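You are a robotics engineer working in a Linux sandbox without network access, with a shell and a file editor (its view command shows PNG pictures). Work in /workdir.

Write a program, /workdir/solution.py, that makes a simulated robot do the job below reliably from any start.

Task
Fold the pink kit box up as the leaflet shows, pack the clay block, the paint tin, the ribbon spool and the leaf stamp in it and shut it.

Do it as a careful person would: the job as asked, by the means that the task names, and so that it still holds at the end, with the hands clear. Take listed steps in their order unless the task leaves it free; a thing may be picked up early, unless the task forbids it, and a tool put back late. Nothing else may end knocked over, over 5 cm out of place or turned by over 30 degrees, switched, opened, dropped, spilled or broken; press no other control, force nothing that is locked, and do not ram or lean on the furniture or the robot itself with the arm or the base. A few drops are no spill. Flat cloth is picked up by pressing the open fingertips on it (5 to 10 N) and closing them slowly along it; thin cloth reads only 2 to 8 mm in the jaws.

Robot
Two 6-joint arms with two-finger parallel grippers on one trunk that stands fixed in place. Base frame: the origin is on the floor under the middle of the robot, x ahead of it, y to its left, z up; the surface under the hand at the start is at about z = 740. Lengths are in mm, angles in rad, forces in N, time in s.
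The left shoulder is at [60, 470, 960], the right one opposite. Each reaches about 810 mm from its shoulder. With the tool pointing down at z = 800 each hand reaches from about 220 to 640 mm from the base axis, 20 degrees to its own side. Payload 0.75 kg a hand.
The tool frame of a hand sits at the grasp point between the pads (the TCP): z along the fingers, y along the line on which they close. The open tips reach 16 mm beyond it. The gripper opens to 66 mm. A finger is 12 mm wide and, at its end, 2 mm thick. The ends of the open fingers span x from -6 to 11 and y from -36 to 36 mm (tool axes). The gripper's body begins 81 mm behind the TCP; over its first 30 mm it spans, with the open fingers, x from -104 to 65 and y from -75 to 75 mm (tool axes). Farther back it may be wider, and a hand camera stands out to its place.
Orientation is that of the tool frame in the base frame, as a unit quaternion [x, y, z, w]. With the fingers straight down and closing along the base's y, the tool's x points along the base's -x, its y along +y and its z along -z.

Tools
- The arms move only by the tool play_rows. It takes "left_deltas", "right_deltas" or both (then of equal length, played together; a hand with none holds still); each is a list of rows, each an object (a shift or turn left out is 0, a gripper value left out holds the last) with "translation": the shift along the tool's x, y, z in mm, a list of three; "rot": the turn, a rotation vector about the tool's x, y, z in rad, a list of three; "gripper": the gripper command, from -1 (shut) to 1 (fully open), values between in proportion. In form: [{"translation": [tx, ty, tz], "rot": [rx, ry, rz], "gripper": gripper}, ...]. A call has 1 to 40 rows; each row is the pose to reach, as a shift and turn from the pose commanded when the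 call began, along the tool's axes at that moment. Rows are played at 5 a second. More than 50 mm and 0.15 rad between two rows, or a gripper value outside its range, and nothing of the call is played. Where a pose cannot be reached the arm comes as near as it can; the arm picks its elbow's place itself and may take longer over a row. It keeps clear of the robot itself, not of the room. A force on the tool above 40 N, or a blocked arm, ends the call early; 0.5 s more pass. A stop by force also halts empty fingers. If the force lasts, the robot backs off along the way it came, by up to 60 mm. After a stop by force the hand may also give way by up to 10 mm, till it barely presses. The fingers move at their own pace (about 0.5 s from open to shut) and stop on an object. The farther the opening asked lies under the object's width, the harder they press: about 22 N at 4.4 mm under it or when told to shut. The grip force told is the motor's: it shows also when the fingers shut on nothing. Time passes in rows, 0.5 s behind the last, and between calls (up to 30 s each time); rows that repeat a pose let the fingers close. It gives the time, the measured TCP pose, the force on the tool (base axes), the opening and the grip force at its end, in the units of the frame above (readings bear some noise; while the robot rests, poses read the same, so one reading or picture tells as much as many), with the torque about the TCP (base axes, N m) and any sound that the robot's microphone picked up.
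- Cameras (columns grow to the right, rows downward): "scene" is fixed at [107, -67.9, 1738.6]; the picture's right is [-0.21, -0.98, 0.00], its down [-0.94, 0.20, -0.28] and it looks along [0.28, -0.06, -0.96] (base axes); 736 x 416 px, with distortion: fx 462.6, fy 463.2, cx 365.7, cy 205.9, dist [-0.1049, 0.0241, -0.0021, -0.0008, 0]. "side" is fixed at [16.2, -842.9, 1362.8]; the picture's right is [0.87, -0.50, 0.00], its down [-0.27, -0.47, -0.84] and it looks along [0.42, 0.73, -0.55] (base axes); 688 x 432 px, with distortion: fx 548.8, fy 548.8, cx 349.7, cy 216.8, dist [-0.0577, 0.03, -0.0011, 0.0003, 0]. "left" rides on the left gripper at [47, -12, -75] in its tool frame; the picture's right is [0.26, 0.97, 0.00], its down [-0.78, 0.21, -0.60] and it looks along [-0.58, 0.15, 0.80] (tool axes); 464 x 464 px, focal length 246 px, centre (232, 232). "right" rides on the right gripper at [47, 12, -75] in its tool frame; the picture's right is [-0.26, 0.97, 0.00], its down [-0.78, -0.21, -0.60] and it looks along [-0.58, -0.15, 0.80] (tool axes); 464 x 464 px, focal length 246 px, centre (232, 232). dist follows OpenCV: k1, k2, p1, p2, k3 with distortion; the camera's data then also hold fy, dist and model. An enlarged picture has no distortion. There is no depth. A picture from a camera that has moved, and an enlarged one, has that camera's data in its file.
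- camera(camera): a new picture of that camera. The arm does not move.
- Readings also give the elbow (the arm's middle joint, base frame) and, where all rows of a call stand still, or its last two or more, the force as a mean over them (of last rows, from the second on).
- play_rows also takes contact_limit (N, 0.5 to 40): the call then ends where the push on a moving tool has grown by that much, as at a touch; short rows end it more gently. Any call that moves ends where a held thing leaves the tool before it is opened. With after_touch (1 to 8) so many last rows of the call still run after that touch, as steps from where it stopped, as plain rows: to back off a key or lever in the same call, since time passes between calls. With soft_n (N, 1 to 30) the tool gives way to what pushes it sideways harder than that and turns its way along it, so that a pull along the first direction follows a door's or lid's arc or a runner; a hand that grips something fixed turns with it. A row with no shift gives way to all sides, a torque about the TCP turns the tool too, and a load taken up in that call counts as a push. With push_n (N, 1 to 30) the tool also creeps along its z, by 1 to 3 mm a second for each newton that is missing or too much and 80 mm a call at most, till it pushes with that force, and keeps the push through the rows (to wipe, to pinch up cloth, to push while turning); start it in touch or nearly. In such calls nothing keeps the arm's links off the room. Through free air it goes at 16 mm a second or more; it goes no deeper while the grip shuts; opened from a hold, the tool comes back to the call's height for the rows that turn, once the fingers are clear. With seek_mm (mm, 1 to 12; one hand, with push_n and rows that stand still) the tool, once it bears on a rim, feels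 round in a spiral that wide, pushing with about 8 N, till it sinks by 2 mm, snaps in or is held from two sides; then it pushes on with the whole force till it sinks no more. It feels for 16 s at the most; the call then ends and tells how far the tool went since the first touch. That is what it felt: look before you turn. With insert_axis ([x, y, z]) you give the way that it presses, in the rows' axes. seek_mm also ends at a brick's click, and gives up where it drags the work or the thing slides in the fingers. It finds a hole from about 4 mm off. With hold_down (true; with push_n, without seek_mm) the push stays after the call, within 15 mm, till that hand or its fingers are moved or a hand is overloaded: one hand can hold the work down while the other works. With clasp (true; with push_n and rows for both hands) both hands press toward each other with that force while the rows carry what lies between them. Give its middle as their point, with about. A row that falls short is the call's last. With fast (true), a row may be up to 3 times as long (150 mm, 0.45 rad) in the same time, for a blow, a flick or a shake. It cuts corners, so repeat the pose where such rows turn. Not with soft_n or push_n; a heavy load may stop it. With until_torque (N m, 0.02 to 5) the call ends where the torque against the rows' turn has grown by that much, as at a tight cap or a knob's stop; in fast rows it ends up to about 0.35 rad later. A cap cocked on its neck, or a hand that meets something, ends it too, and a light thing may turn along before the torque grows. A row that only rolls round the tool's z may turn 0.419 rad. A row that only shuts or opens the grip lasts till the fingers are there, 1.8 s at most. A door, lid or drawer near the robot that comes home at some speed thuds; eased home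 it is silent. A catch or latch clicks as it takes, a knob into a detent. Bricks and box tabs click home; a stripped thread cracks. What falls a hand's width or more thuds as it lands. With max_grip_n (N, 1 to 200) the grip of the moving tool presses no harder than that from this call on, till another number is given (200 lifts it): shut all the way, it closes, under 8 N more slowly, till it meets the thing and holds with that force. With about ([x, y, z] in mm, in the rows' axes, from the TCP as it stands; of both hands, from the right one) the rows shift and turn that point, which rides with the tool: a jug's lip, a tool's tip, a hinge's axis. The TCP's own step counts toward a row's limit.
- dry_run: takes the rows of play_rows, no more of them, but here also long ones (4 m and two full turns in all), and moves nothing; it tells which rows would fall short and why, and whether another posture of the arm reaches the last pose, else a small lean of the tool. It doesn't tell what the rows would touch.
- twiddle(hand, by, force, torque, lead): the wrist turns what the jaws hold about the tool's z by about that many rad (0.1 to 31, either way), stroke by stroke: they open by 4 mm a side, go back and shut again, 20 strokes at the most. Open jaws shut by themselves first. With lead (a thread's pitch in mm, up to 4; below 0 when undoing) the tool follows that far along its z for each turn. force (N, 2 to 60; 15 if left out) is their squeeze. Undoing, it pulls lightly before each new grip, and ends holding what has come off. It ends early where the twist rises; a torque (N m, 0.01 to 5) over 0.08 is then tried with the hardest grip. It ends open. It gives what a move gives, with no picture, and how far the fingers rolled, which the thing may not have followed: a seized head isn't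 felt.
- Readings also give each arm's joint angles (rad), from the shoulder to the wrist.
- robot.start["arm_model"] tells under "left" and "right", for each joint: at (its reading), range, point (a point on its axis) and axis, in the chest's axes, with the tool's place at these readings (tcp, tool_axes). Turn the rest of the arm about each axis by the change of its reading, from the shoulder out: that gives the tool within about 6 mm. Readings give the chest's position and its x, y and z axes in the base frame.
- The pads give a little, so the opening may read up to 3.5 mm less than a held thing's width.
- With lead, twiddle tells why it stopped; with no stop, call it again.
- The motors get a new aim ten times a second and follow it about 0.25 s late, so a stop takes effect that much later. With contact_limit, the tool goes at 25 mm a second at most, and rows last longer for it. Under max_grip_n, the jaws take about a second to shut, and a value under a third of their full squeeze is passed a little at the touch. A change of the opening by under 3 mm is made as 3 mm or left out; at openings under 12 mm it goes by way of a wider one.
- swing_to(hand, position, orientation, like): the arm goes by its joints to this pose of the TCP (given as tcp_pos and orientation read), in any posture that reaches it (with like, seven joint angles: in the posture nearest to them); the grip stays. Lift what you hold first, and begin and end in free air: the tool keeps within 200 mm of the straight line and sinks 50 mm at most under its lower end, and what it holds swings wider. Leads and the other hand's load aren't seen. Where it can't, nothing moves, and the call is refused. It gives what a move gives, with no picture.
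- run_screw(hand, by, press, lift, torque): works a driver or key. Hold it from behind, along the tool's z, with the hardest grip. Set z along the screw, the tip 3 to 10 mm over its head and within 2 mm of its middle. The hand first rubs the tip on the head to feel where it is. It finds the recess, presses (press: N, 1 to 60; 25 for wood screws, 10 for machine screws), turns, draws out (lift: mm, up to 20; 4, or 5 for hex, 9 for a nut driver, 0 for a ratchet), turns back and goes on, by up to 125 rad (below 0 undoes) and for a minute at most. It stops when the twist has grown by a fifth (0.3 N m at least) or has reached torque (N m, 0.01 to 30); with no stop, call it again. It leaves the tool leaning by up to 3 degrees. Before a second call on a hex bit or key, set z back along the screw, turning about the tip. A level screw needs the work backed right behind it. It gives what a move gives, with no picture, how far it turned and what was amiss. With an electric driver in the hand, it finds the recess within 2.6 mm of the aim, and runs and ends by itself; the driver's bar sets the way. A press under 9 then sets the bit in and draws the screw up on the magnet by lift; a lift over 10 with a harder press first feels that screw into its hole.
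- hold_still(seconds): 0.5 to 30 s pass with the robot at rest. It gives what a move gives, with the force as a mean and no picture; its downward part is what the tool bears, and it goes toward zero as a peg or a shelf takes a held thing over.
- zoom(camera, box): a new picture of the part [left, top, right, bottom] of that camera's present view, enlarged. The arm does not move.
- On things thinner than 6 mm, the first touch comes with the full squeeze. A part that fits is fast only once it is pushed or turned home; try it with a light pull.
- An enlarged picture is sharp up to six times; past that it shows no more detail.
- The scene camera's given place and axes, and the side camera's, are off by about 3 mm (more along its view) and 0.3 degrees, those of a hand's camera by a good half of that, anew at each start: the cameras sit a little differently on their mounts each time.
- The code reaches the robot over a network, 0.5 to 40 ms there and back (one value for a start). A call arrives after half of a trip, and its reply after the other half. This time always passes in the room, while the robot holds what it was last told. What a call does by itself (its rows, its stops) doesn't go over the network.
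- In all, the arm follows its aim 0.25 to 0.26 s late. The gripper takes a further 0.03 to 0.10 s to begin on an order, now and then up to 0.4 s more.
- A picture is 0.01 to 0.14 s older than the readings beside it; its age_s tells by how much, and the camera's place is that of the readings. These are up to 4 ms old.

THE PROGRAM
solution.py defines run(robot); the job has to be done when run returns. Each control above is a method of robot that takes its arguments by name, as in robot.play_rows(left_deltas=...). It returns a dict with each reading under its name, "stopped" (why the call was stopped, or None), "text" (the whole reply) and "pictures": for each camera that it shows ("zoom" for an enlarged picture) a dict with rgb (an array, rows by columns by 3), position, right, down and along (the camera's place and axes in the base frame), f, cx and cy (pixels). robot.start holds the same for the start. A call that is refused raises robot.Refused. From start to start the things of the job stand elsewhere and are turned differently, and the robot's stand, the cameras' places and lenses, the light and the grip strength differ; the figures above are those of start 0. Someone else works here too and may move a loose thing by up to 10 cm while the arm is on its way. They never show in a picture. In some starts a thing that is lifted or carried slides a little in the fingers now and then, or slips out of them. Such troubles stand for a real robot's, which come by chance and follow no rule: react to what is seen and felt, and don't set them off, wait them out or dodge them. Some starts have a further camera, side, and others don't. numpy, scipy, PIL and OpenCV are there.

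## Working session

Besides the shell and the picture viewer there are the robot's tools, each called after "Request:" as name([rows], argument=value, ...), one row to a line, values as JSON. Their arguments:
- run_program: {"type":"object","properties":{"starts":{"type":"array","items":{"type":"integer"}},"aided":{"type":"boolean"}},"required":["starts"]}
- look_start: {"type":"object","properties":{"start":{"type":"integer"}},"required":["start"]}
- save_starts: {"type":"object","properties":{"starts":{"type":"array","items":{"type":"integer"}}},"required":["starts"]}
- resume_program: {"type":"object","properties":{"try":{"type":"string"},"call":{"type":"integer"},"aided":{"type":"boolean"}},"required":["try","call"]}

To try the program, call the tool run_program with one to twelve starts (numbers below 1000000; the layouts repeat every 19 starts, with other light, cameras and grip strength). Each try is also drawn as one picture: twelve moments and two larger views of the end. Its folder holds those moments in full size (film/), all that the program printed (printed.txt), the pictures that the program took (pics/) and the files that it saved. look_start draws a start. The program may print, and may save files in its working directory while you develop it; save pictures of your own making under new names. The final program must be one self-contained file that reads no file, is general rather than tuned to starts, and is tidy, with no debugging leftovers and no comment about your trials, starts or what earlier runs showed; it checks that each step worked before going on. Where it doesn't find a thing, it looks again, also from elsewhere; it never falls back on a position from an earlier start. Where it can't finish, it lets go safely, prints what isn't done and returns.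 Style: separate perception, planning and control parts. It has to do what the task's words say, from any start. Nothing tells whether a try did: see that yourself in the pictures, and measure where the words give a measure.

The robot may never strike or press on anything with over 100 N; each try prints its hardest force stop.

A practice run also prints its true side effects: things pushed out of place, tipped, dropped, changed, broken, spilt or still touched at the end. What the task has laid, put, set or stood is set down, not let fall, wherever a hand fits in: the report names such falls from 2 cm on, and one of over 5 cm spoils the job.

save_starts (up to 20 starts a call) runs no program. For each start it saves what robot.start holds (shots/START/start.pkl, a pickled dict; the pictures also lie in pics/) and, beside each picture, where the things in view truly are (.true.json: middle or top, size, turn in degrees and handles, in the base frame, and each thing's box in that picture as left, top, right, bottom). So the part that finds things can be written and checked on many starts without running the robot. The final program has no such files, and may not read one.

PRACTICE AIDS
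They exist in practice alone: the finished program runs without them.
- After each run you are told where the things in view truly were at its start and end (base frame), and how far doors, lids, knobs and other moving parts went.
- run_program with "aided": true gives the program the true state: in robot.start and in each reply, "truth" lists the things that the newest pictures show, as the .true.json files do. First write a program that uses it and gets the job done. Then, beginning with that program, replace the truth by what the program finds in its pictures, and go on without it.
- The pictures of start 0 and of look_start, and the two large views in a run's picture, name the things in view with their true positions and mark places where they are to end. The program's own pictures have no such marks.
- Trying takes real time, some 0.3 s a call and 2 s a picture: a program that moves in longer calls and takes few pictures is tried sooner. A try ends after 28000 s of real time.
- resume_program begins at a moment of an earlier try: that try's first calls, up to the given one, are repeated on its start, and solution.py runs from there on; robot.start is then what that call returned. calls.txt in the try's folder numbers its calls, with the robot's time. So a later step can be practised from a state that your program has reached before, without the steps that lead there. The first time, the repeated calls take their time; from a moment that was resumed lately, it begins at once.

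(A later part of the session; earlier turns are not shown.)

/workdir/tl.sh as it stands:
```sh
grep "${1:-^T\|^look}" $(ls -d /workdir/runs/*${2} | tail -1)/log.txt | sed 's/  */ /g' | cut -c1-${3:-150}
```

Request:
resume_program(try="033_start2", call=246, aided=true)

```text
start 2: the program ran to its end; ended at 426 s after 56 calls; force stops 0; side effects: none; picture: runs/037_start2/film.png
truly, at the start (base frame, mm): pink kit box middle [280.0, -105.0, 741.0], turned 140.0 degrees; clay block middle [487.0, 77.0, 749.0], turned -51.0 degrees; pink kit box inside top [279.0, -106.0, 743.0], turned 140.0 degrees; paint tin middle [531.0, -36.0, 749.0], turned -168.0 degrees; ribbon spool middle [426.0, -257.0, 749.0], turned -105.0 degrees; leaf stamp middle [599.0, -121.0, 749.0], turned -129.0 degrees; leaflet middle [469.0, -500.0, 873.0], turned -143.0 degrees; pink kit box left side middle [364.0, -176.0, 741.0], turned to 0.0 degrees (shut 90.0, open 0.0); pink kit box left back ear middle [290.0, -264.0, 741.0], turned to 0.0 degrees (shut 90.0, open 0.0); pink kit box left front ear middle [440.0, -87.0, 741.0], turned to -0.0 degrees (shut 90.0, open 0.0); pink kit box right front ear middle [271.0, 56.0, 741.0], turned to -0.0 degrees (shut 90.0, open 0.0); pink kit box left lid wing middle [209.0, -345.0, 741.0], turned to 0.0 degrees (shut 90.0, open 0.0); pink kit box front wall middle [354.0, -16.0, 741.0], turned to -0.0 degrees (shut 90.0, open 0.0); pink kit box wall top middle [372.0, 4.0, 741.0], turned to -0.0 degrees (shut 90.0, open 0.0); pink kit box inner wall middle [390.0, 25.0, 741.0], turned to 0.0 degrees (shut 90.0, open 0.0); pink kit box right side middle [195.0, -33.0, 741.0], turned to 0.0 degrees (shut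 90.0, open 0.0)
truly, at the end (base frame, mm): pink kit box middle [362.0, -32.0, 742.0], turned 138.0 degrees; clay block middle [523.0, 258.0, 749.0], turned 8.0 degrees; pink kit box inside top [361.0, -33.0, 743.0], turned 138.0 degrees; paint tin middle [555.0, -198.0, 749.0], turned -168.0 degrees; ribbon spool middle [463.0, -290.0, 749.0], turned -135.0 degrees; leaf stamp middle [599.0, -121.0, 749.0], turned -129.0 degrees; pink kit box inner wall middle [431.0, 45.0, 800.0], turned to 33.5 degrees (shut 90.0, open 0.0); pink kit box wall top middle [444.0, 59.0, 781.0], turned to 55.1 degrees (shut 90.0, open 0.0); pink kit box left side middle [432.0, -95.0, 764.0], turned to 70.8 degrees (shut 90.0, open 0.0); pink kit box right front ear middle [373.0, 86.0, 775.0], turned to 76.3 degrees (shut 90.0, open 0.0); pink kit box front wall middle [434.0, 48.0, 760.0], turned to 49.2 degrees (shut 90.0, open 0.0); pink kit box left back ear middle [355.0, -181.0, 764.0], turned to -1.0 degrees (shut 90.0, open 0.0); pink kit box left front ear middle [478.0, -5.0, 773.0], turned to 71.7 degrees (shut 90.0, open 0.0); pink kit box right side middle [290.0, 33.0, 764.0], turned to 65.5 degrees (shut 90.0, open 0.0); pink kit box back wall middle [285.0, -118.0, 742.0], turned to -0.0 degrees (shut 90.0, open 0.0); pink kit box right back ear middle [213.0, -53.0, 763.0], turned to 0.2 degrees (shut 90.0, open 0.0)
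truly, parts that move: pink kit box left side turns from 90 (shut) to 0 (open) degrees: 0 at the start, 0 to 90 on the way, 70.8 at the end; pink kit box left back ear turns from 90 (shut) to 0 (open) degrees: 0 at the start, -1 to 0 on the way, -1 at the end; pink kit box left front ear turns from 90 (shut) to 0 (open) degrees: -0 at the start, -0 to 90.8 on the way, 71.7 at the end; pink kit box right front ear turns from 90 (shut) to 0 (open) degrees: -0 at the start, -0 to 91.4 on the way, 76.3 at the end; pink kit box left lid wing turns from 90 (shut) to 0 (open) degrees: 0 at the start, 0 to 0.1 on the way, 0.1 at the end; pink kit box front wall turns from 90 (shut) to 0 (open) degrees: -0 at the start, -0 to 90.6 on the way, 49.2 at the end; pink kit box wall top turns from 90 (shut) to 0 (open) degrees: -0 at the start, -0 to 97.8 on the way, 55.1 at the end; pink kit box inner wall turns from 90 (shut) to 0 (open) degrees: 0 at the start, 0 to 62.1 on the way, 33.5 at the end
t cpu0 #246 t=362 box [226.9 289. ] 46.3 err [-3.2 -2.9 -0.7] front=44/44 inner=2/1 side+=62/59 side-=63/64 frontE+=69/72 frontE-=58/69
  poor fit left 233 0.34
roll_front cpu2 #302 t=426 box [230.9 284.9] 47.2 err [ 2.8 -6.2 -0.8] front=52/49 top=90/55 inner=91/34 side+=57/66 side-=79/71 frontE+=90/76 frontE-=90/72
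```

```bash
cd /workdir && ./tl.sh | tail -n +9
```

```text
T at 94,67,63 push -3,0,0 lag 2,-2,1 gap 66/66 | 85 3 2 87 90 89 89 | box 1,0,0 0 F 8 23
T at 77,67,62 push -8,0,-4 lag 5,-2,2 gap 62/62 | 91 15 12 87 91 90 90 | box 2,1,0 0 F 7 27
T at 77,68,62 push -8,0,-4 lag 7,-4,2 gap 62/62 | 91 15 12 87 91 90 90 | box 2,1,0 0 F 9 24
T at 77,67,62 push -8,0,-4 lag 9,-4,3 gap 62/62 | 91 15 12 87 91 90 90 | box 2,1,0 0 F 12 23
T at 77,67,59 push -7,0,-6 lag 8,-4,3 gap 61/63 | 91 23 13 87 92 90 90 | box 3,0,0 0 F 13 22
T at 74,67,55 push -6,0,-7 lag 8,-5,6 gap 58/59 | 90 37 13 87 92 90 90 | box 3,0,0 0 F 16 20
T at 73,67,51 push -4,0,-8 lag 4,-6,8 gap 55/55 | 90 50 12 87 92 90 90 | box 3,0,0 0 F 6 17
T at 73,67,51 push -4,0,-8 lag 2,-7,10 gap 55/55 | 90 50 12 87 92 90 90 | box 3,0,0 0 F 6 17
T at 73,67,51 push -4,0,-8 lag 0,-7,11 gap 55/55 | 90 50 12 87 92 90 90 | box 3,0,0 0 F 8 17
T at 71,66,50 push -2,0,-9 lag -4,-7,11 gap 50/51 | 91 61 12 88 92 90 90 | box 3,0,0 0 F 8 19
T at 70,66,49 push -2,0,-9 lag -6,-7,11 gap 50/52 | 91 61 12 88 92 90 90 | box 3,0,0 0 F 10 19
T at 70,65,50 push -2,0,-9 lag -9,-5,11 gap 50/52 | 91 61 11 88 92 90 90 | box 3,0,0 0 F 8 20
T at 67,65,48 push 0,0,-9 lag -12,-5,8 gap 47/48 | 90 68 18 88 92 90 90 | box 3,0,0 0 F 16 21
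T at 67,65,47 push 0,0,-9 lag -14,-4,8 gap 47/48 | 90 69 20 88 92 90 90 | box 3,0,0 0 F 12 21
T at 65,65,47 push 0,0,-9 lag -14,-4,7 gap 47/48 | 90 70 20 88 92 90 90 | box 3,0,0 0 F 11 23
T at 62,64,43 push 2,0,-9 lag -12,-3,2 gap 47/48 | 90 71 24 88 92 90 90 | box 3,0,0 0 F 10 20
T at 61,64,40 push 2,0,-9 lag -11,-2,2 gap 47/49 | 90 72 30 88 92 90 90 | box 2,-1,0 0 F 12 20
T at 62,73,32 push 5,0,-9 lag -6,0,4 gap 66/66 | 90 88 26 89 89 90 90 | box 2,-1,0 0 F 6 22
T at 64,76,30 push 5,0,-9 lag -5,-2,6 gap 66/66 | 90 91 27 89 89 90 90 | box 2,-1,0 0 F 11 23
T at 65,77,32 push 5,0,-9 lag -4,-4,6 gap 66/66 | 88 92 26 89 89 90 90 | box 3,0,0 0 F 4 22
T at 76,74,31 push 5,0,-9 lag -5,-5,7 gap 66/66 | 87 93 28 89 89 89 89 | box 3,0,0 0 F 11 21
T at 83,67,30 push 5,0,-9 lag -6,-4,8 gap 66/66 | 87 93 28 89 89 89 89 | box 3,0,0 0 F 12 21
T at 89,61,31 push 5,0,-9 lag -7,-5,9 gap 66/66 | 87 94 26 89 89 89 89 | box 3,0,0 0 F 10 22
T at 93,52,32 push 5,0,-9 lag -10,-5,9 gap 66/66 | 87 94 25 89 89 89 89 | box 3,0,0 0 F 11 22
T at 94,43,32 push 5,0,-9 lag -11,-4,9 gap 66/66 | 87 94 23 89 89 89 89 | box 3,0,0 0 F 11 21
T at 76,42,41 push 0,0,-9 lag -9,-2,2 gap 36/37 | 90 83 19 89 89 91 91 | box 1,0,0 0 F 14 16
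T at 78,40,37 push 0,0,-7 lag -8,1,-2 gap 33/35 | 90 89 22 89 89 91 91 | box 1,0,0 0 F 7 17
T at 77,40,35 push 0,0,-7 lag -7,3,-4 gap 33/34 | 90 91 23 89 89 90 91 | box 1,1,0 0 F 11 16
T at 77,40,35 push 0,0,-7 lag -6,5,-7 gap 33/34 | 90 91 23 89 89 90 91 | box 1,1,0 0 F 12 16
T at 78,42,34 push 0,0,-5 lag -6,6,-10 gap 30/30 | 90 96 27 90 90 90 90 | box 1,1,0 1 F 12 16
T at 78,42,33 push 0,0,-5 lag -5,8,-13 gap 30/30 | 90 96 28 90 90 90 90 | box 1,1,0 1 F 11 15
T at 78,43,29 push 0,0,-5 lag -4,8,-12 gap 30/30 | 90 98 33 90 90 90 90 | box 1,1,0 1 F 11 16
T at 80,44,28 push 0,0,-3 lag -4,8,-14 gap 26/25 | 90 98 43 90 90 90 90 | box 0,1,0 1 F 13 16
T at 81,46,22 push 0,0,-2 lag -2,6,-12 gap 22/23 | 90 97 56 90 90 90 90 | box -1,2,0 1 F 11 14
T at 81,46,22 push 0,0,-1 lag 1,6,-12 gap 17/20 | 90 97 61 90 90 90 90 | box -1,1,0 1 F 12 13
T at 82,46,22 push 0,0,0 lag 6,6,-14 gap 8/19 | 90 97 61 90 90 90 90 | box -1,1,0 1 F 11 12
T at 83,45,22 push 0,0,0 lag 9,6,-16 gap 8/19 | 89 97 62 90 90 90 90 | box -1,1,0 1 F 11 13
T at 83,44,22 push 0,0,0 lag 11,7,-17 gap 8/19 | 89 97 62 90 90 90 90 | box -1,1,0 0 F 16 13
T at 85,39,92 push 0,0,0 lag 3,5,-17 gap 30/30 | 50 55 34 87 66 84 76 | box 0,0,0 -1 F 4 16
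look left 233 0.34 [-0.2 -0.4 -0.2] [-0. 0. -0.] [ 5.4 7.5 1.1 -28.5 25.5 29.5 -26.6 -2. -34.8 0. ]
look scene 187 0.68 [ 0. -0.1 -0.1] [-0. -0. -0.] [ -0.4 5.6 0.9 -37.8 -0.3 0.6 -31.6 -9.4 0. 0. ]
```

```bash
cd /workdir && wc -l src/*.py dev.py && cat solution.py
```

```text
  276 src/1_geometry.py
  183 src/2_vision.py
  177 src/3_belief.py
  217 src/4_control.py
  357 src/5_planning.py
  254 src/6_job.py
   88 dev.py
 1552 total
exec(open('/workdir/dev.py').read())
def t(job): trace(job,['front','top','inner','side-','side+','front ear-','front ear+'],9)
def run(robot):
    stages(robot,[t,'roll_front'],'/workdir/runs/033_start2/ck_raise_front.pkl')
```

```bash
cd /workdir && cat src/1_geometry.py src/4_control.py
```

```text
"""Fold the pink kit box, pack the four things in it and shut it.

Parts: geometry (arms, hands, box), perception, control, planning, the job.
Lengths are in mm and forces in N; hinge angles and leans are in degrees.
"""
import copy
import itertools
from collections import namedtuple
from functools import partial

import cv2
import numpy as np
from scipy import ndimage
from scipy.spatial import cKDTree
from scipy.spatial.distance import cdist
from scipy.spatial.transform import Rotation

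# ======================================================================== geometry

UP = np.array([0.0, 0.0, 1.0])
NO_FORCE = np.zeros(3)
TABLE_Z = 740.0
ALONG, ACROSS = np.array([[1.0, 1.0, 0.0], [1.0, -1.0, 0.0]]) / np.sqrt(2)  # the table's own axes
TABLE_EDGE, WALL = 145.0, 628.0  # across the table to its left edge, and along it to the wall behind
CHEST = 170.0                    # how far the robot's chest plate stands out over the table
LEAFLET_LEAN = np.radians(25)
HANDS = ("left", "right")
OTHER = {"left": "right", "right": "left"}


class Trouble(Exception):
    """A step did not work."""


class Slipped(Trouble):
    """What was between the fingers has left them."""


def unit(v):
    v = np.asarray(v, float)
    return v / np.linalg.norm(v)


def spin(rotvec):
    return cv2.Rodrigues(np.asarray(rotvec, float))[0]


def turn(axis, degrees):
    return spin(np.asarray(axis, float) * np.radians(degrees))


def rotvec(R):
    return Rotation.from_matrix(R).as_rotvec()


def heading(degrees):
    return np.array([np.cos(np.radians(degrees)), np.sin(np.radians(degrees)), 0.0])


def steps(first, last, most):
    """Evenly spaced values after `first` up to `last`, at most `most` apart."""
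    return np.linspace(first, last, max(1, int(np.ceil(abs(last - first) / most))) + 1)[1:]


def on_table(along, across, height=0.0):
    return along * ALONG + across * ACROSS + (TABLE_Z + height) * UP


# ---- arms: shoulder swivel, shoulder, elbow and a three-axis wrist

SHOULDER = {"left": np.array([60.0, 470.0, 960.0]), "right": np.array([60.0, -470.0, 960.0])}
MIRROR = {"left": -1.0, "right": 1.0}
UPPER_ARM = np.array([59.55, 0.0, 300.0])
FOREARM, WRIST_TO_TCP = 300.0, 200.0
TOOL_IN_FLANGE = np.array([[0.0, 0.0, 1.0], [0.0, 1.0, 0.0], [-1.0, 0.0, 0.0]])
JOINT_LOW = np.array([-3.0, -1.75, 0.45, -2.6, 0.2, -2.95])
JOINT_HIGH = np.array([3.0, 1.17, 3.0, 2.6, 2.1, 2.95])
TIP = np.array([3.0, 0.0, 16.0])  # midway between the fingertips, in tool axes
OPEN = 66.0

Posture = namedtuple("Posture", "tcp R jacobian elbow wrist")


def forward(hand, q):
    m, shoulder = MIRROR[hand], SHOULDER[hand]
    R1 = spin([0, 0, m * q[0]])
    R2 = R1 @ spin([0, q[1], 0])
    R3 = R2 @ spin([0, q[2] - np.pi / 2, 0])
    R4 = R3 @ spin([m * q[3], 0, 0])
    R5 = R4 @ spin([0, q[4], 0])
    R = R5 @ spin([m * q[5], 0, 0]) @ TOOL_IN_FLANGE
    elbow = shoulder + R2 @ UPPER_ARM
    wrist = elbow + FOREARM * R3[:, 0]
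    tcp = wrist + WRIST_TO_TCP * R[:, 2]
    axes = np.array([m * UP, R1[:, 1], R1[:, 1], m * R3[:, 0], R4[:, 1], m * R5[:, 0]])
    arms = tcp - np.array([shoulder, shoulder, elbow, wrist, wrist, wrist])
    return Posture(tcp, R, np.vstack([np.cross(axes, arms).T, axes.T]), elbow, wrist)


def inverse(hand, tcp, R):
    """The elbow-up joint angles for a pose of the tool, or None beyond reach."""
    m, upper = MIRROR[hand], np.linalg.norm(UPPER_ARM)
    bend = np.arctan2(UPPER_ARM[0], UPPER_ARM[2])
    d = tcp - WRIST_TO_TCP * R[:, 2] - SHOULDER[hand]
    span, swivel = np.linalg.norm(d), np.arctan2(d[1], d[0])
    if not 50 < span < upper + FOREARM:
        return None
    q2 = (np.arctan2(np.hypot(d[0], d[1]), d[2]) - bend
          - np.arccos((upper ** 2 + span ** 2 - FOREARM ** 2) / (2 * upper * span)))
    q3 = np.pi + bend - np.arccos((upper ** 2 + FOREARM ** 2 - span ** 2) / (2 * upper * FOREARM))
    M = (spin([0, 0, swivel]) @ spin([0, q2 + q3 - np.pi / 2, 0])).T @ R @ TOOL_IN_FLANGE.T
    return np.array([m * swivel, q2, q3, m * np.arctan2(M[1, 0], -M[2, 0]),
                     np.arccos(np.clip(M[0, 0], -1, 1)), m * np.arctan2(M[0, 1], M[0, 2])])


def comfortable(q):
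    return q is not None and bool(np.all(q > JOINT_LOW) and np.all(q < JOINT_HIGH))


def tool_axes(closing, pitch=0.0, lean=0.0, flip=1):
    """A hand whose fingers close along the level direction `closing`.

    Pitch makes the fingers point that way, lean tips them about the closing line,
    and flip chooses the side of the hand camera.
    """
    side = np.cross(closing, UP)
    y = turn(side, pitch) @ closing
    z = turn(y, lean) @ turn(side, pitch) @ -UP
    return np.column_stack([np.cross(flip * y, z), flip * y, z])


# ---- the hand and forearm as spheres (x, y, z, radius), for keeping clear of things

FINGER_BALLS = np.array([[3, 1.5, 12, 4], [3, 4, 0, 7], [2, 8, -18, 12], [13, 14, -42, 14],
                         [-13, 14, -42, 14], [14, 14, -62, 14], [-14, 14, -62, 14]], float)
BODY_BALLS = np.array([[0, -54, -90, 25], [0, -20, -92, 28], [0, 20, -92, 28], [0, 54, -90, 25],
                       [47, 0, -84, 22], [-45, 0, -112, 24], [-82, 0, -115, 30],
                       [0, 0, -125, 40], [0, 0, -165, 38], [0, 0, -200, 42]], float)


def balls(hand, q, gap):
    """Centres and radii of the spheres; the fingers' come first."""
    posture = forward(hand, q)
    finger = FINGER_BALLS + [0, gap / 2, 0, 0]
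    local = np.vstack([finger, finger * [1, -1, 1, 1], BODY_BALLS])
    forearm = np.linspace(posture.wrist, posture.elbow, 7)[1:]
    return (np.vstack([posture.tcp + local[:, :3] @ posture.R.T, forearm]),
            np.r_[local[:, 3], np.full(len(forearm), 38.0)])


# ---- the box. In its own axes u runs to the front wall and v to the left of that.

CARD = 2.8
Panel = namedtuple("Panel", "parent hinge outward outline")


def box_panels():
    def across(half):
        return half + [(u, -v) for u, v in half[::-1]]

    def panel(parent, hinge, outward, outline):
        return Panel(parent, np.array([*hinge, CARD / 2]), np.array([*outward, 0.0]), np.array(outline, float))

    panels = {
        "base": panel(None, (0, 0), (1, 0), across([(91.5, 86.5), (-91.5, 86.5)])),
        "front": panel("base", (91.5, 0), (1, 0), across([(140, 88), (98, 88), (91.5, 86.5)])),
        "top": panel("front", (140, 0), (1, 0), across([(147, 84.5), (140, 84.5)])),
        "inner": panel("top", (147, 0), (1, 0), across([(193, 29.5), (196, 31.5), (196, 62), (193, 64),
                                                        (193, 81), (147, 84)])),
        "back": panel("base", (-91.5, 0), (-1, 0), across([(-91.5, 86.5), (-140, 86.5)])),
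        "lid": panel("back", (-140, 0), (-1, 0), across([(-140, 83), (-312.5, 83)])),
        "flap": panel("lid", (-312.5, 0), (-1, 0), across([(-312.5, 80), (-352.5, 68)])),
    }
    pairs = [
        ("side", "base", (0, 86.5), (0, 1), [(-88.5, 86.5), (88.5, 86.5), (88.5, 134.5), (-88.5, 134.5)]),
        ("front ear", "side", (88.5, 110), (1, 0),
         [(88.5, 90), (148.5, 90), (148.5, 123), (128, 133), (88.5, 133)]),
        ("back ear", "side", (-88.5, 110), (-1, 0),
         [(-88.5, 90), (-88.5, 133), (-123.5, 133), (-143.5, 123), (-143.5, 90)]),
        ("wing", "lid", (-226, 82.5), (0, 1), [(-146, 82.5), (-147, 91), (-152, 99), (-162, 108), (-176, 117),
                                               (-190, 123.5), (-290, 124), (-306, 82.5)]),
    ]
    for (name, parent, hinge, outward, outline), (mark, sign) in itertools.product(pairs, (("+", 1), ("-", -1))):
        panels[name + mark] = panel(parent + mark if parent == "side" else parent, np.multiply(hinge, (1, sign)),
                                    np.multiply(outward, (1, sign)), np.multiply(outline, (1, sign)))
    return panels


PANELS = box_panels()


class Box:
    """Where the box lies and how far each crease is bent."""

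    def __init__(self, x, y, yaw, angles=None):
        self.x, self.y, self.yaw = x, y, yaw
        self.angles = {name: 0.0 for name in PANELS} | (angles or {})
        self.R = turn(UP, yaw)
        self.origin = np.array([x, y, TABLE_Z])
        self.u, self.v = self.R[:, 0], self.R[:, 1]

    def bent(self, angles):
        return Box(self.x, self.y, self.yaw, self.angles | angles)

    def moved(self, x, y, yaw):
        return Box(x, y, yaw, self.angles)

    def at(self, u, v, z=0.0):
        return self.origin + self.R @ [u, v, z]

    def local(self, points):
        return (points - self.origin) @ self.R

    def frames(self):
        """For each panel (R, t), which take a point of the flat blank to the room."""
        frames = {}
        for name, panel in PANELS.items():
            R, t = frames.get(panel.parent, (self.R, self.origin))
            bend = turn([panel.outward[1], -panel.outward[0], 0], self.angles[name])
            frames[name] = (R @ bend, t + R @ (panel.hinge - bend @ panel.hinge))
        return frames

    def outlines(self):
        return {name: np.c_[PANELS[name].outline, np.full(len(PANELS[name].outline), CARD / 2)] @ R.T + t
                for name, (R, t) in self.frames().items()}


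    def crease(self, name):
        """The middle of a panel's hinge, the way out of it when flat, and the way that it folds."""
        panel = PANELS[name]
        R, t = self.frames()[panel.parent]
        return R @ panel.hinge + t, R @ panel.outward, R[:, 2]

    def cloud(self):
        return np.vstack([SURFACES[name] @ R.T + t for name, (R, t) in self.frames().items()])


def surface_samples(outline, spacing=9.0):
    low, high = outline.min(0), outline.max(0)
    grid = itertools.product(*(np.r_[a, steps(a, b, spacing)] for a, b in zip(low, high)))
    polygon = outline.astype(np.float32)
    return np.array([(u, v, CARD / 2) for u, v in grid if cv2.pointPolygonTest(polygon, (u, v), True) > -4])


SURFACES = {name: surface_samples(panel.outline) for name, panel in PANELS.items()}

# ---- the things to pack: size, the grip that each takes, and its top as patches of colour.
# A patch is (shape, length, width, sideways offset, colour as a multiple of the table's).

WHITE, BLUE, YELLOW = (2.3, 2.0, 2.3), (0.72, 0.8, 1.4), (2.4, 1.7, 0.3)
Kind = namedtuple("Kind", "size round grip patches")
KINDS = {
    "clay block": Kind((75, 50, 18), False, 7, [("box", 75, 50, 0, WHITE), ("box", 75, 9, 20.5, BLUE)]),
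    "paint tin": Kind((46, 46, 19), True, 12, [("oval", 46, 46, 0, BLUE), ("oval", 35, 35, 0, WHITE)]),
    "ribbon spool": Kind((52, 52, 18), True, 8, [("oval", 52, 52, 0, WHITE), ("oval", 48, 48, 0, YELLOW)]),
    "leaf stamp": Kind((50, 34, 19), False, 12, [("box", 50, 34, 0, (2.0, 1.55, 1.3)),
                                                 ("oval", 37, 20, 0, (0.9, 1.2, 0.85))]),
}


class Thing(namedtuple("Thing", "name foot yaw")):
    """One of the things to pack; foot is the middle of its underside."""

    @property
    def kind(self):
        return KINDS[self.name]

    def cloud(self):
        length, width, height = self.kind.size
        angles = np.linspace(0, 2 * np.pi, 32, endpoint=False)
        rim = np.c_[np.cos(angles), np.sin(angles)]
        if not self.kind.round:
            rim /= np.abs(rim).max(1, keepdims=True)
        local = np.vstack([np.c_[rim * scale * [length / 2, width / 2], np.full(len(rim), z)]
                           for scale, z in ((1, 3), (1, height / 2), (1, height), (0.5, height))])
        return self.foot + local @ turn(UP, self.yaw).T

# ========================================================================= control

STIFFNESS = np.array([190, 350, 280, 65, 120, 50.0])  # of the joints, N m / rad
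BRACING = 0.5                                        # the share of a push that the other hand takes
LOAD_FRICTION = 0.7                                  # the share of a load by which a lifting shoulder's friction grows
MOST_LEAD = 15.0                                     # how far a hand aims beyond its way at the most
ROW_SHIFT, ROW_TURN = 42.0, 0.13                     # the most that one row moves

# A place for the fingertips, with the force that they are to exert there, the row length on the
# way to it, the directions in which they must truly get there, and those in which they feel for
# the work. A Row is the same in joint angles.
Way = namedtuple("Way", "tip R gap push step firm feel", defaults=(NO_FORCE, ROW_SHIFT, (), ()))
EVERY_WAY = tuple(np.eye(3))
Row = namedtuple("Row", "q gap push planted", defaults=(False,))


def friction_band(q):
    """How far each joint's command must lead it, when moving back and when moving forth."""
    reach = UPPER_ARM[0] * np.cos(q[1]) + UPPER_ARM[2] * np.sin(q[1]) + FOREARM * np.sin(q[1] + q[2])
    return (np.array([-4, -9 - 0.077 * reach, -16, -5, -6.5, -6]) / 1000,
            np.array([3, -4, 3.5, 5, 6.5, 6]) / 1000)


class Arm:
    """One arm: its readings, their errors, and the commands that make up for soft joints."""

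    def __init__(self, hand, belief, reply):
        self.hand, self.belief = hand, belief
        self.read(reply)
        self.aim = Row(self.q, OPEN, NO_FORCE)
        self.lose_track()

    def read(self, reply):
        self.q = np.delete(reply[self.hand + "_joint angles"], 2)
        self.tcp = np.array(reply[self.hand + "_tcp_pos"])
        self.R = Rotation.from_quat(reply[self.hand + "_orientation"]).as_matrix()
        self.gap = reply[self.hand + "_finger_gap"]

    def lose_track(self):
        """A stop has set the command to about where the arm reads."""
        self.loaded, self.lead = self.q, np.zeros(6)
        self.aim = Row(self.q, self.aim.gap, NO_FORCE)
        self.tracked = False

    def corrected(self, q, tcp, R):
        error = self.belief.hand_error(self.hand, q)
        R = spin(error[3:]) @ R
        return tcp + error[:3] + R @ TIP, R

    @property
    def tip(self):
        """Where the fingertips truly are."""
        return self.corrected(self.q, self.tcp, self.R)[0]

    @property
    def goal(self):
        """Where the fingertips were last sent."""
        return Way(*self.corrected(self.aim.q, *forward(self.hand, self.aim.q)[:2]), self.aim.gap, self.aim.push)

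    def joints(self, tip, R):
        """The joint readings at which the hand truly has this pose."""
        q = inverse(self.hand, tip - R @ TIP, R)
        for _ in range(2):
            if q is not None:
                error = self.belief.hand_error(self.hand, q)
                q = inverse(self.hand, tip - R @ TIP - error[:3], spin(-error[3:]) @ R)
        if q is None:
            raise Trouble(f"the {self.hand} hand cannot reach {np.round(tip)}")
        return q

    def spheres(self, rows):
        """Centres and radii of the spheres that hold the hand and forearm, for each row."""
        faults = self.belief.mean[self.belief.index[self.hand]]
        centres, radii = zip(*(balls(self.hand, row.q + faults[:6], row.gap) for row in rows))
        return np.array(centres) + faults[8:11], np.array(radii)

    def line(self, ways, start=None):
        """Rows that lead the fingertips along straight lines through the ways."""
        rows, last = [], start or self.goal
        for way in ways:
            twist = rotvec(last.R.T @ way.R)
            count = int(max(1, np.ceil(np.linalg.norm(way.tip - last.tip) / way.step),
                            np.ceil(np.linalg.norm(twist) / ROW_TURN), np.ceil(abs(way.gap - last.gap) / 22),
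                            np.ceil(np.linalg.norm(way.push - last.push) / 5)))
            for part in np.arange(1, count + 1) / count:
                q = self.joints(last.tip + part * (way.tip - last.tip), last.R @ spin(part * twist))
                rows.append(Row(q, last.gap + part * (way.gap - last.gap), last.push + part * (way.push - last.push)))
            last = way
        return rows

    def sweep(self, start, end, gap):
        """Rows that turn all joints evenly from one posture to another."""
        poses = [forward(self.hand, q) for q in np.linspace(start, end, 9)]
        pace = max(max(np.linalg.norm(b.tcp - a.tcp) / ROW_SHIFT, np.linalg.norm(rotvec(a.R.T @ b.R)) / ROW_TURN)
                   for a, b in zip(poses, poses[1:]))
        return [Row(q, gap, NO_FORCE) for q in np.linspace(start, end, int(8 * pace) + 2)[1:]]

    def commands(self, rows):
        """Joint commands, with the gap as a seventh value, led by what friction and the push will cost."""
        commands = [np.r_[self.loaded + self.lead, self.aim.gap]]
        for row in rows:
            posture = forward(self.hand, row.q)
            wrench = np.r_[row.push, np.cross(posture.R @ TIP, row.push)]
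            loaded = row.q + posture.jacobian.T @ wrench / 1000 / STIFFNESS
            low, high = friction_band(row.q)
            low[1] = min(low[1] + LOAD_FRICTION * (loaded[1] - row.q[1]), high[1] - 0.01)
            moving = np.clip((loaded - self.loaded) / 0.002, -1, 1) * (not row.planted)
            self.lead = np.clip(self.lead + np.abs(moving) * (np.where(moving > 0, high, low) - self.lead), low, high)
            self.aim, self.loaded = row, loaded
            commands.append(np.r_[loaded + self.lead, row.gap])
        return np.array(commands)

    def strides(self, commands):
        """The step between each two commands, as a share of the longest row allowed."""
        poses = [forward(self.hand, command) for command in commands]
        return [max(np.linalg.norm(b.tcp - a.tcp) / 48, np.linalg.norm(rotvec(a.R.T @ b.R)) / 0.144)
                for a, b in zip(poses, poses[1:])]

    def deltas(self, commands):
        """All commands after the first, as rows for play_rows."""
        origin, *poses = (forward(self.hand, command) for command in commands)
        return [{"translation": (origin.R.T @ (pose.tcp - origin.tcp)).tolist(),
                 "rot": rotvec(origin.R.T @ pose.R).tolist(),
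                 "gripper": float(np.clip(2 * command[6] / OPEN - 1, -1, 1))}
                for pose, command in zip(poses, commands[1:])]


class Rig:
    """Both arms and the cameras."""

    def __init__(self, robot, belief):
        self.robot = robot
        self.arms = {hand: Arm(hand, belief, robot.start) for hand in HANDS}

    def take(self, reply):
        for arm in self.arms.values():
            arm.read(reply)
        return reply

    def play(self, paths, **options):
        """Play rows for one hand or both."""
        count = max(map(len, paths.values()))
        commands = {hand: self.arms[hand].commands(rows + rows[-1:] * (count - len(rows)))
                    for hand, rows in paths.items()}
        splits = np.ceil(np.max([self.arms[hand].strides(commands[hand]) for hand in paths], 0) + 1e-6)
        moments = np.concatenate([[0]] + [steps(i, i + 1, 1 / split + 1e-9) for i, split in enumerate(splits)])
        for first in range(0, len(moments) - 1, 40):
            deltas = {hand + "_deltas": self.arms[hand].deltas(np.column_stack(
                [np.interp(moments[first:first + 41], range(count + 1), column) for column in commands[hand].T]))
                for hand in paths}
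            try:
                reply = self.take(self.robot.play_rows(**deltas, **options))
                fault = reply["stopped"] or ("out of reach" in reply["text"] and "a pose was out of reach")
            except self.robot.Refused as refusal:
                fault = str(refusal)
            if fault:
                for hand in paths:
                    self.arms[hand].lose_track()
                raise (Slipped if "left the tool" in fault else Trouble)(f"a move ended early: {fault}")

    def move(self, ways, **options):
        """Lead the fingertips of one hand or both along straight lines."""
        self.play({hand: self.arms[hand].line(path) for hand, path in ways.items()}, **options)

    def stroke(self, hand, ways, holder=None):
        """One hand makes a stroke while the other, if it holds the work down, braces against it.

        The hand aims beyond its firm ways by as much as it takes to get there.
        """
        arm, bracing = self.arms[hand], self.arms[holder or OTHER[hand]]
        hold, held_at = bracing.aim._replace(push=bracing.aim.push * UP, planted=True), bracing.tip
        lead, beyond = np.zeros(3), np.zeros(3)

        def send(path):
            rows = arm.line([way._replace(tip=way.tip + beyond + lead * bool(way.firm)) for way in path])
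            holding = [hold._replace(push=hold.push - BRACING * row.push * [1, 1, 0]) for row in rows]
            self.play({hand: rows, holder: holding} if holder else {hand: rows})

        while ways:
            count = next((i + 1 for i, way in enumerate(ways) if way.firm or way.feel), len(ways))
            path, last, ways = ways[:count], ways[count - 1], ways[count:]
            lead = lead * (count == 1)
            for _ in range(3):
                try:
                    send(path)
                except Slipped:
                    if count > 1:
                        raise
                    continue
                miss = last.tip + beyond + (bracing.tip - held_at) * [1, 1, 0] - arm.tip
                miss = sum((axis * (miss @ axis) for axis in last.firm), np.zeros(3))
                lead, path = np.clip(lead + 0.6 * np.clip(miss, -8, 8), -MOST_LEAD, MOST_LEAD), [last]
                if np.linalg.norm(miss) < (4 if ways and ways[0].firm else 2.5):
                    break
            for direction in last.feel:
                beyond, held_at = direction * np.clip((arm.tip - last.tip) @ direction, 0, 7), bracing.tip

    def regain_track(self, hand):
        """Give the arm an absolute command, from which later rows can be reckoned. Needs free air."""
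        arm = self.arms[hand]
        low, high = friction_band(arm.q)
        q = arm.q + (low + high) / 2
        pose = forward(hand, q)
        self.take(self.robot.swing_to(hand=hand, position=pose.tcp.tolist(),
                                      orientation=Rotation.from_matrix(pose.R).as_quat().tolist(),
                                      like=np.insert(q, 2, 0.0).tolist()))
        arm.lead = np.clip(q - arm.q, low, high)
        arm.loaded = q - arm.lead
        arm.aim, arm.tracked = Row(arm.loaded, arm.aim.gap, NO_FORCE), True

    def shoot(self, camera):
        view = View(self.robot.camera(camera=camera)["pictures"][camera])
        if camera in HANDS:
            return Shot(camera, view, self.arms[camera].q, self.arms[camera].tcp)
        return Shot(camera, view, None, view.origin)
```

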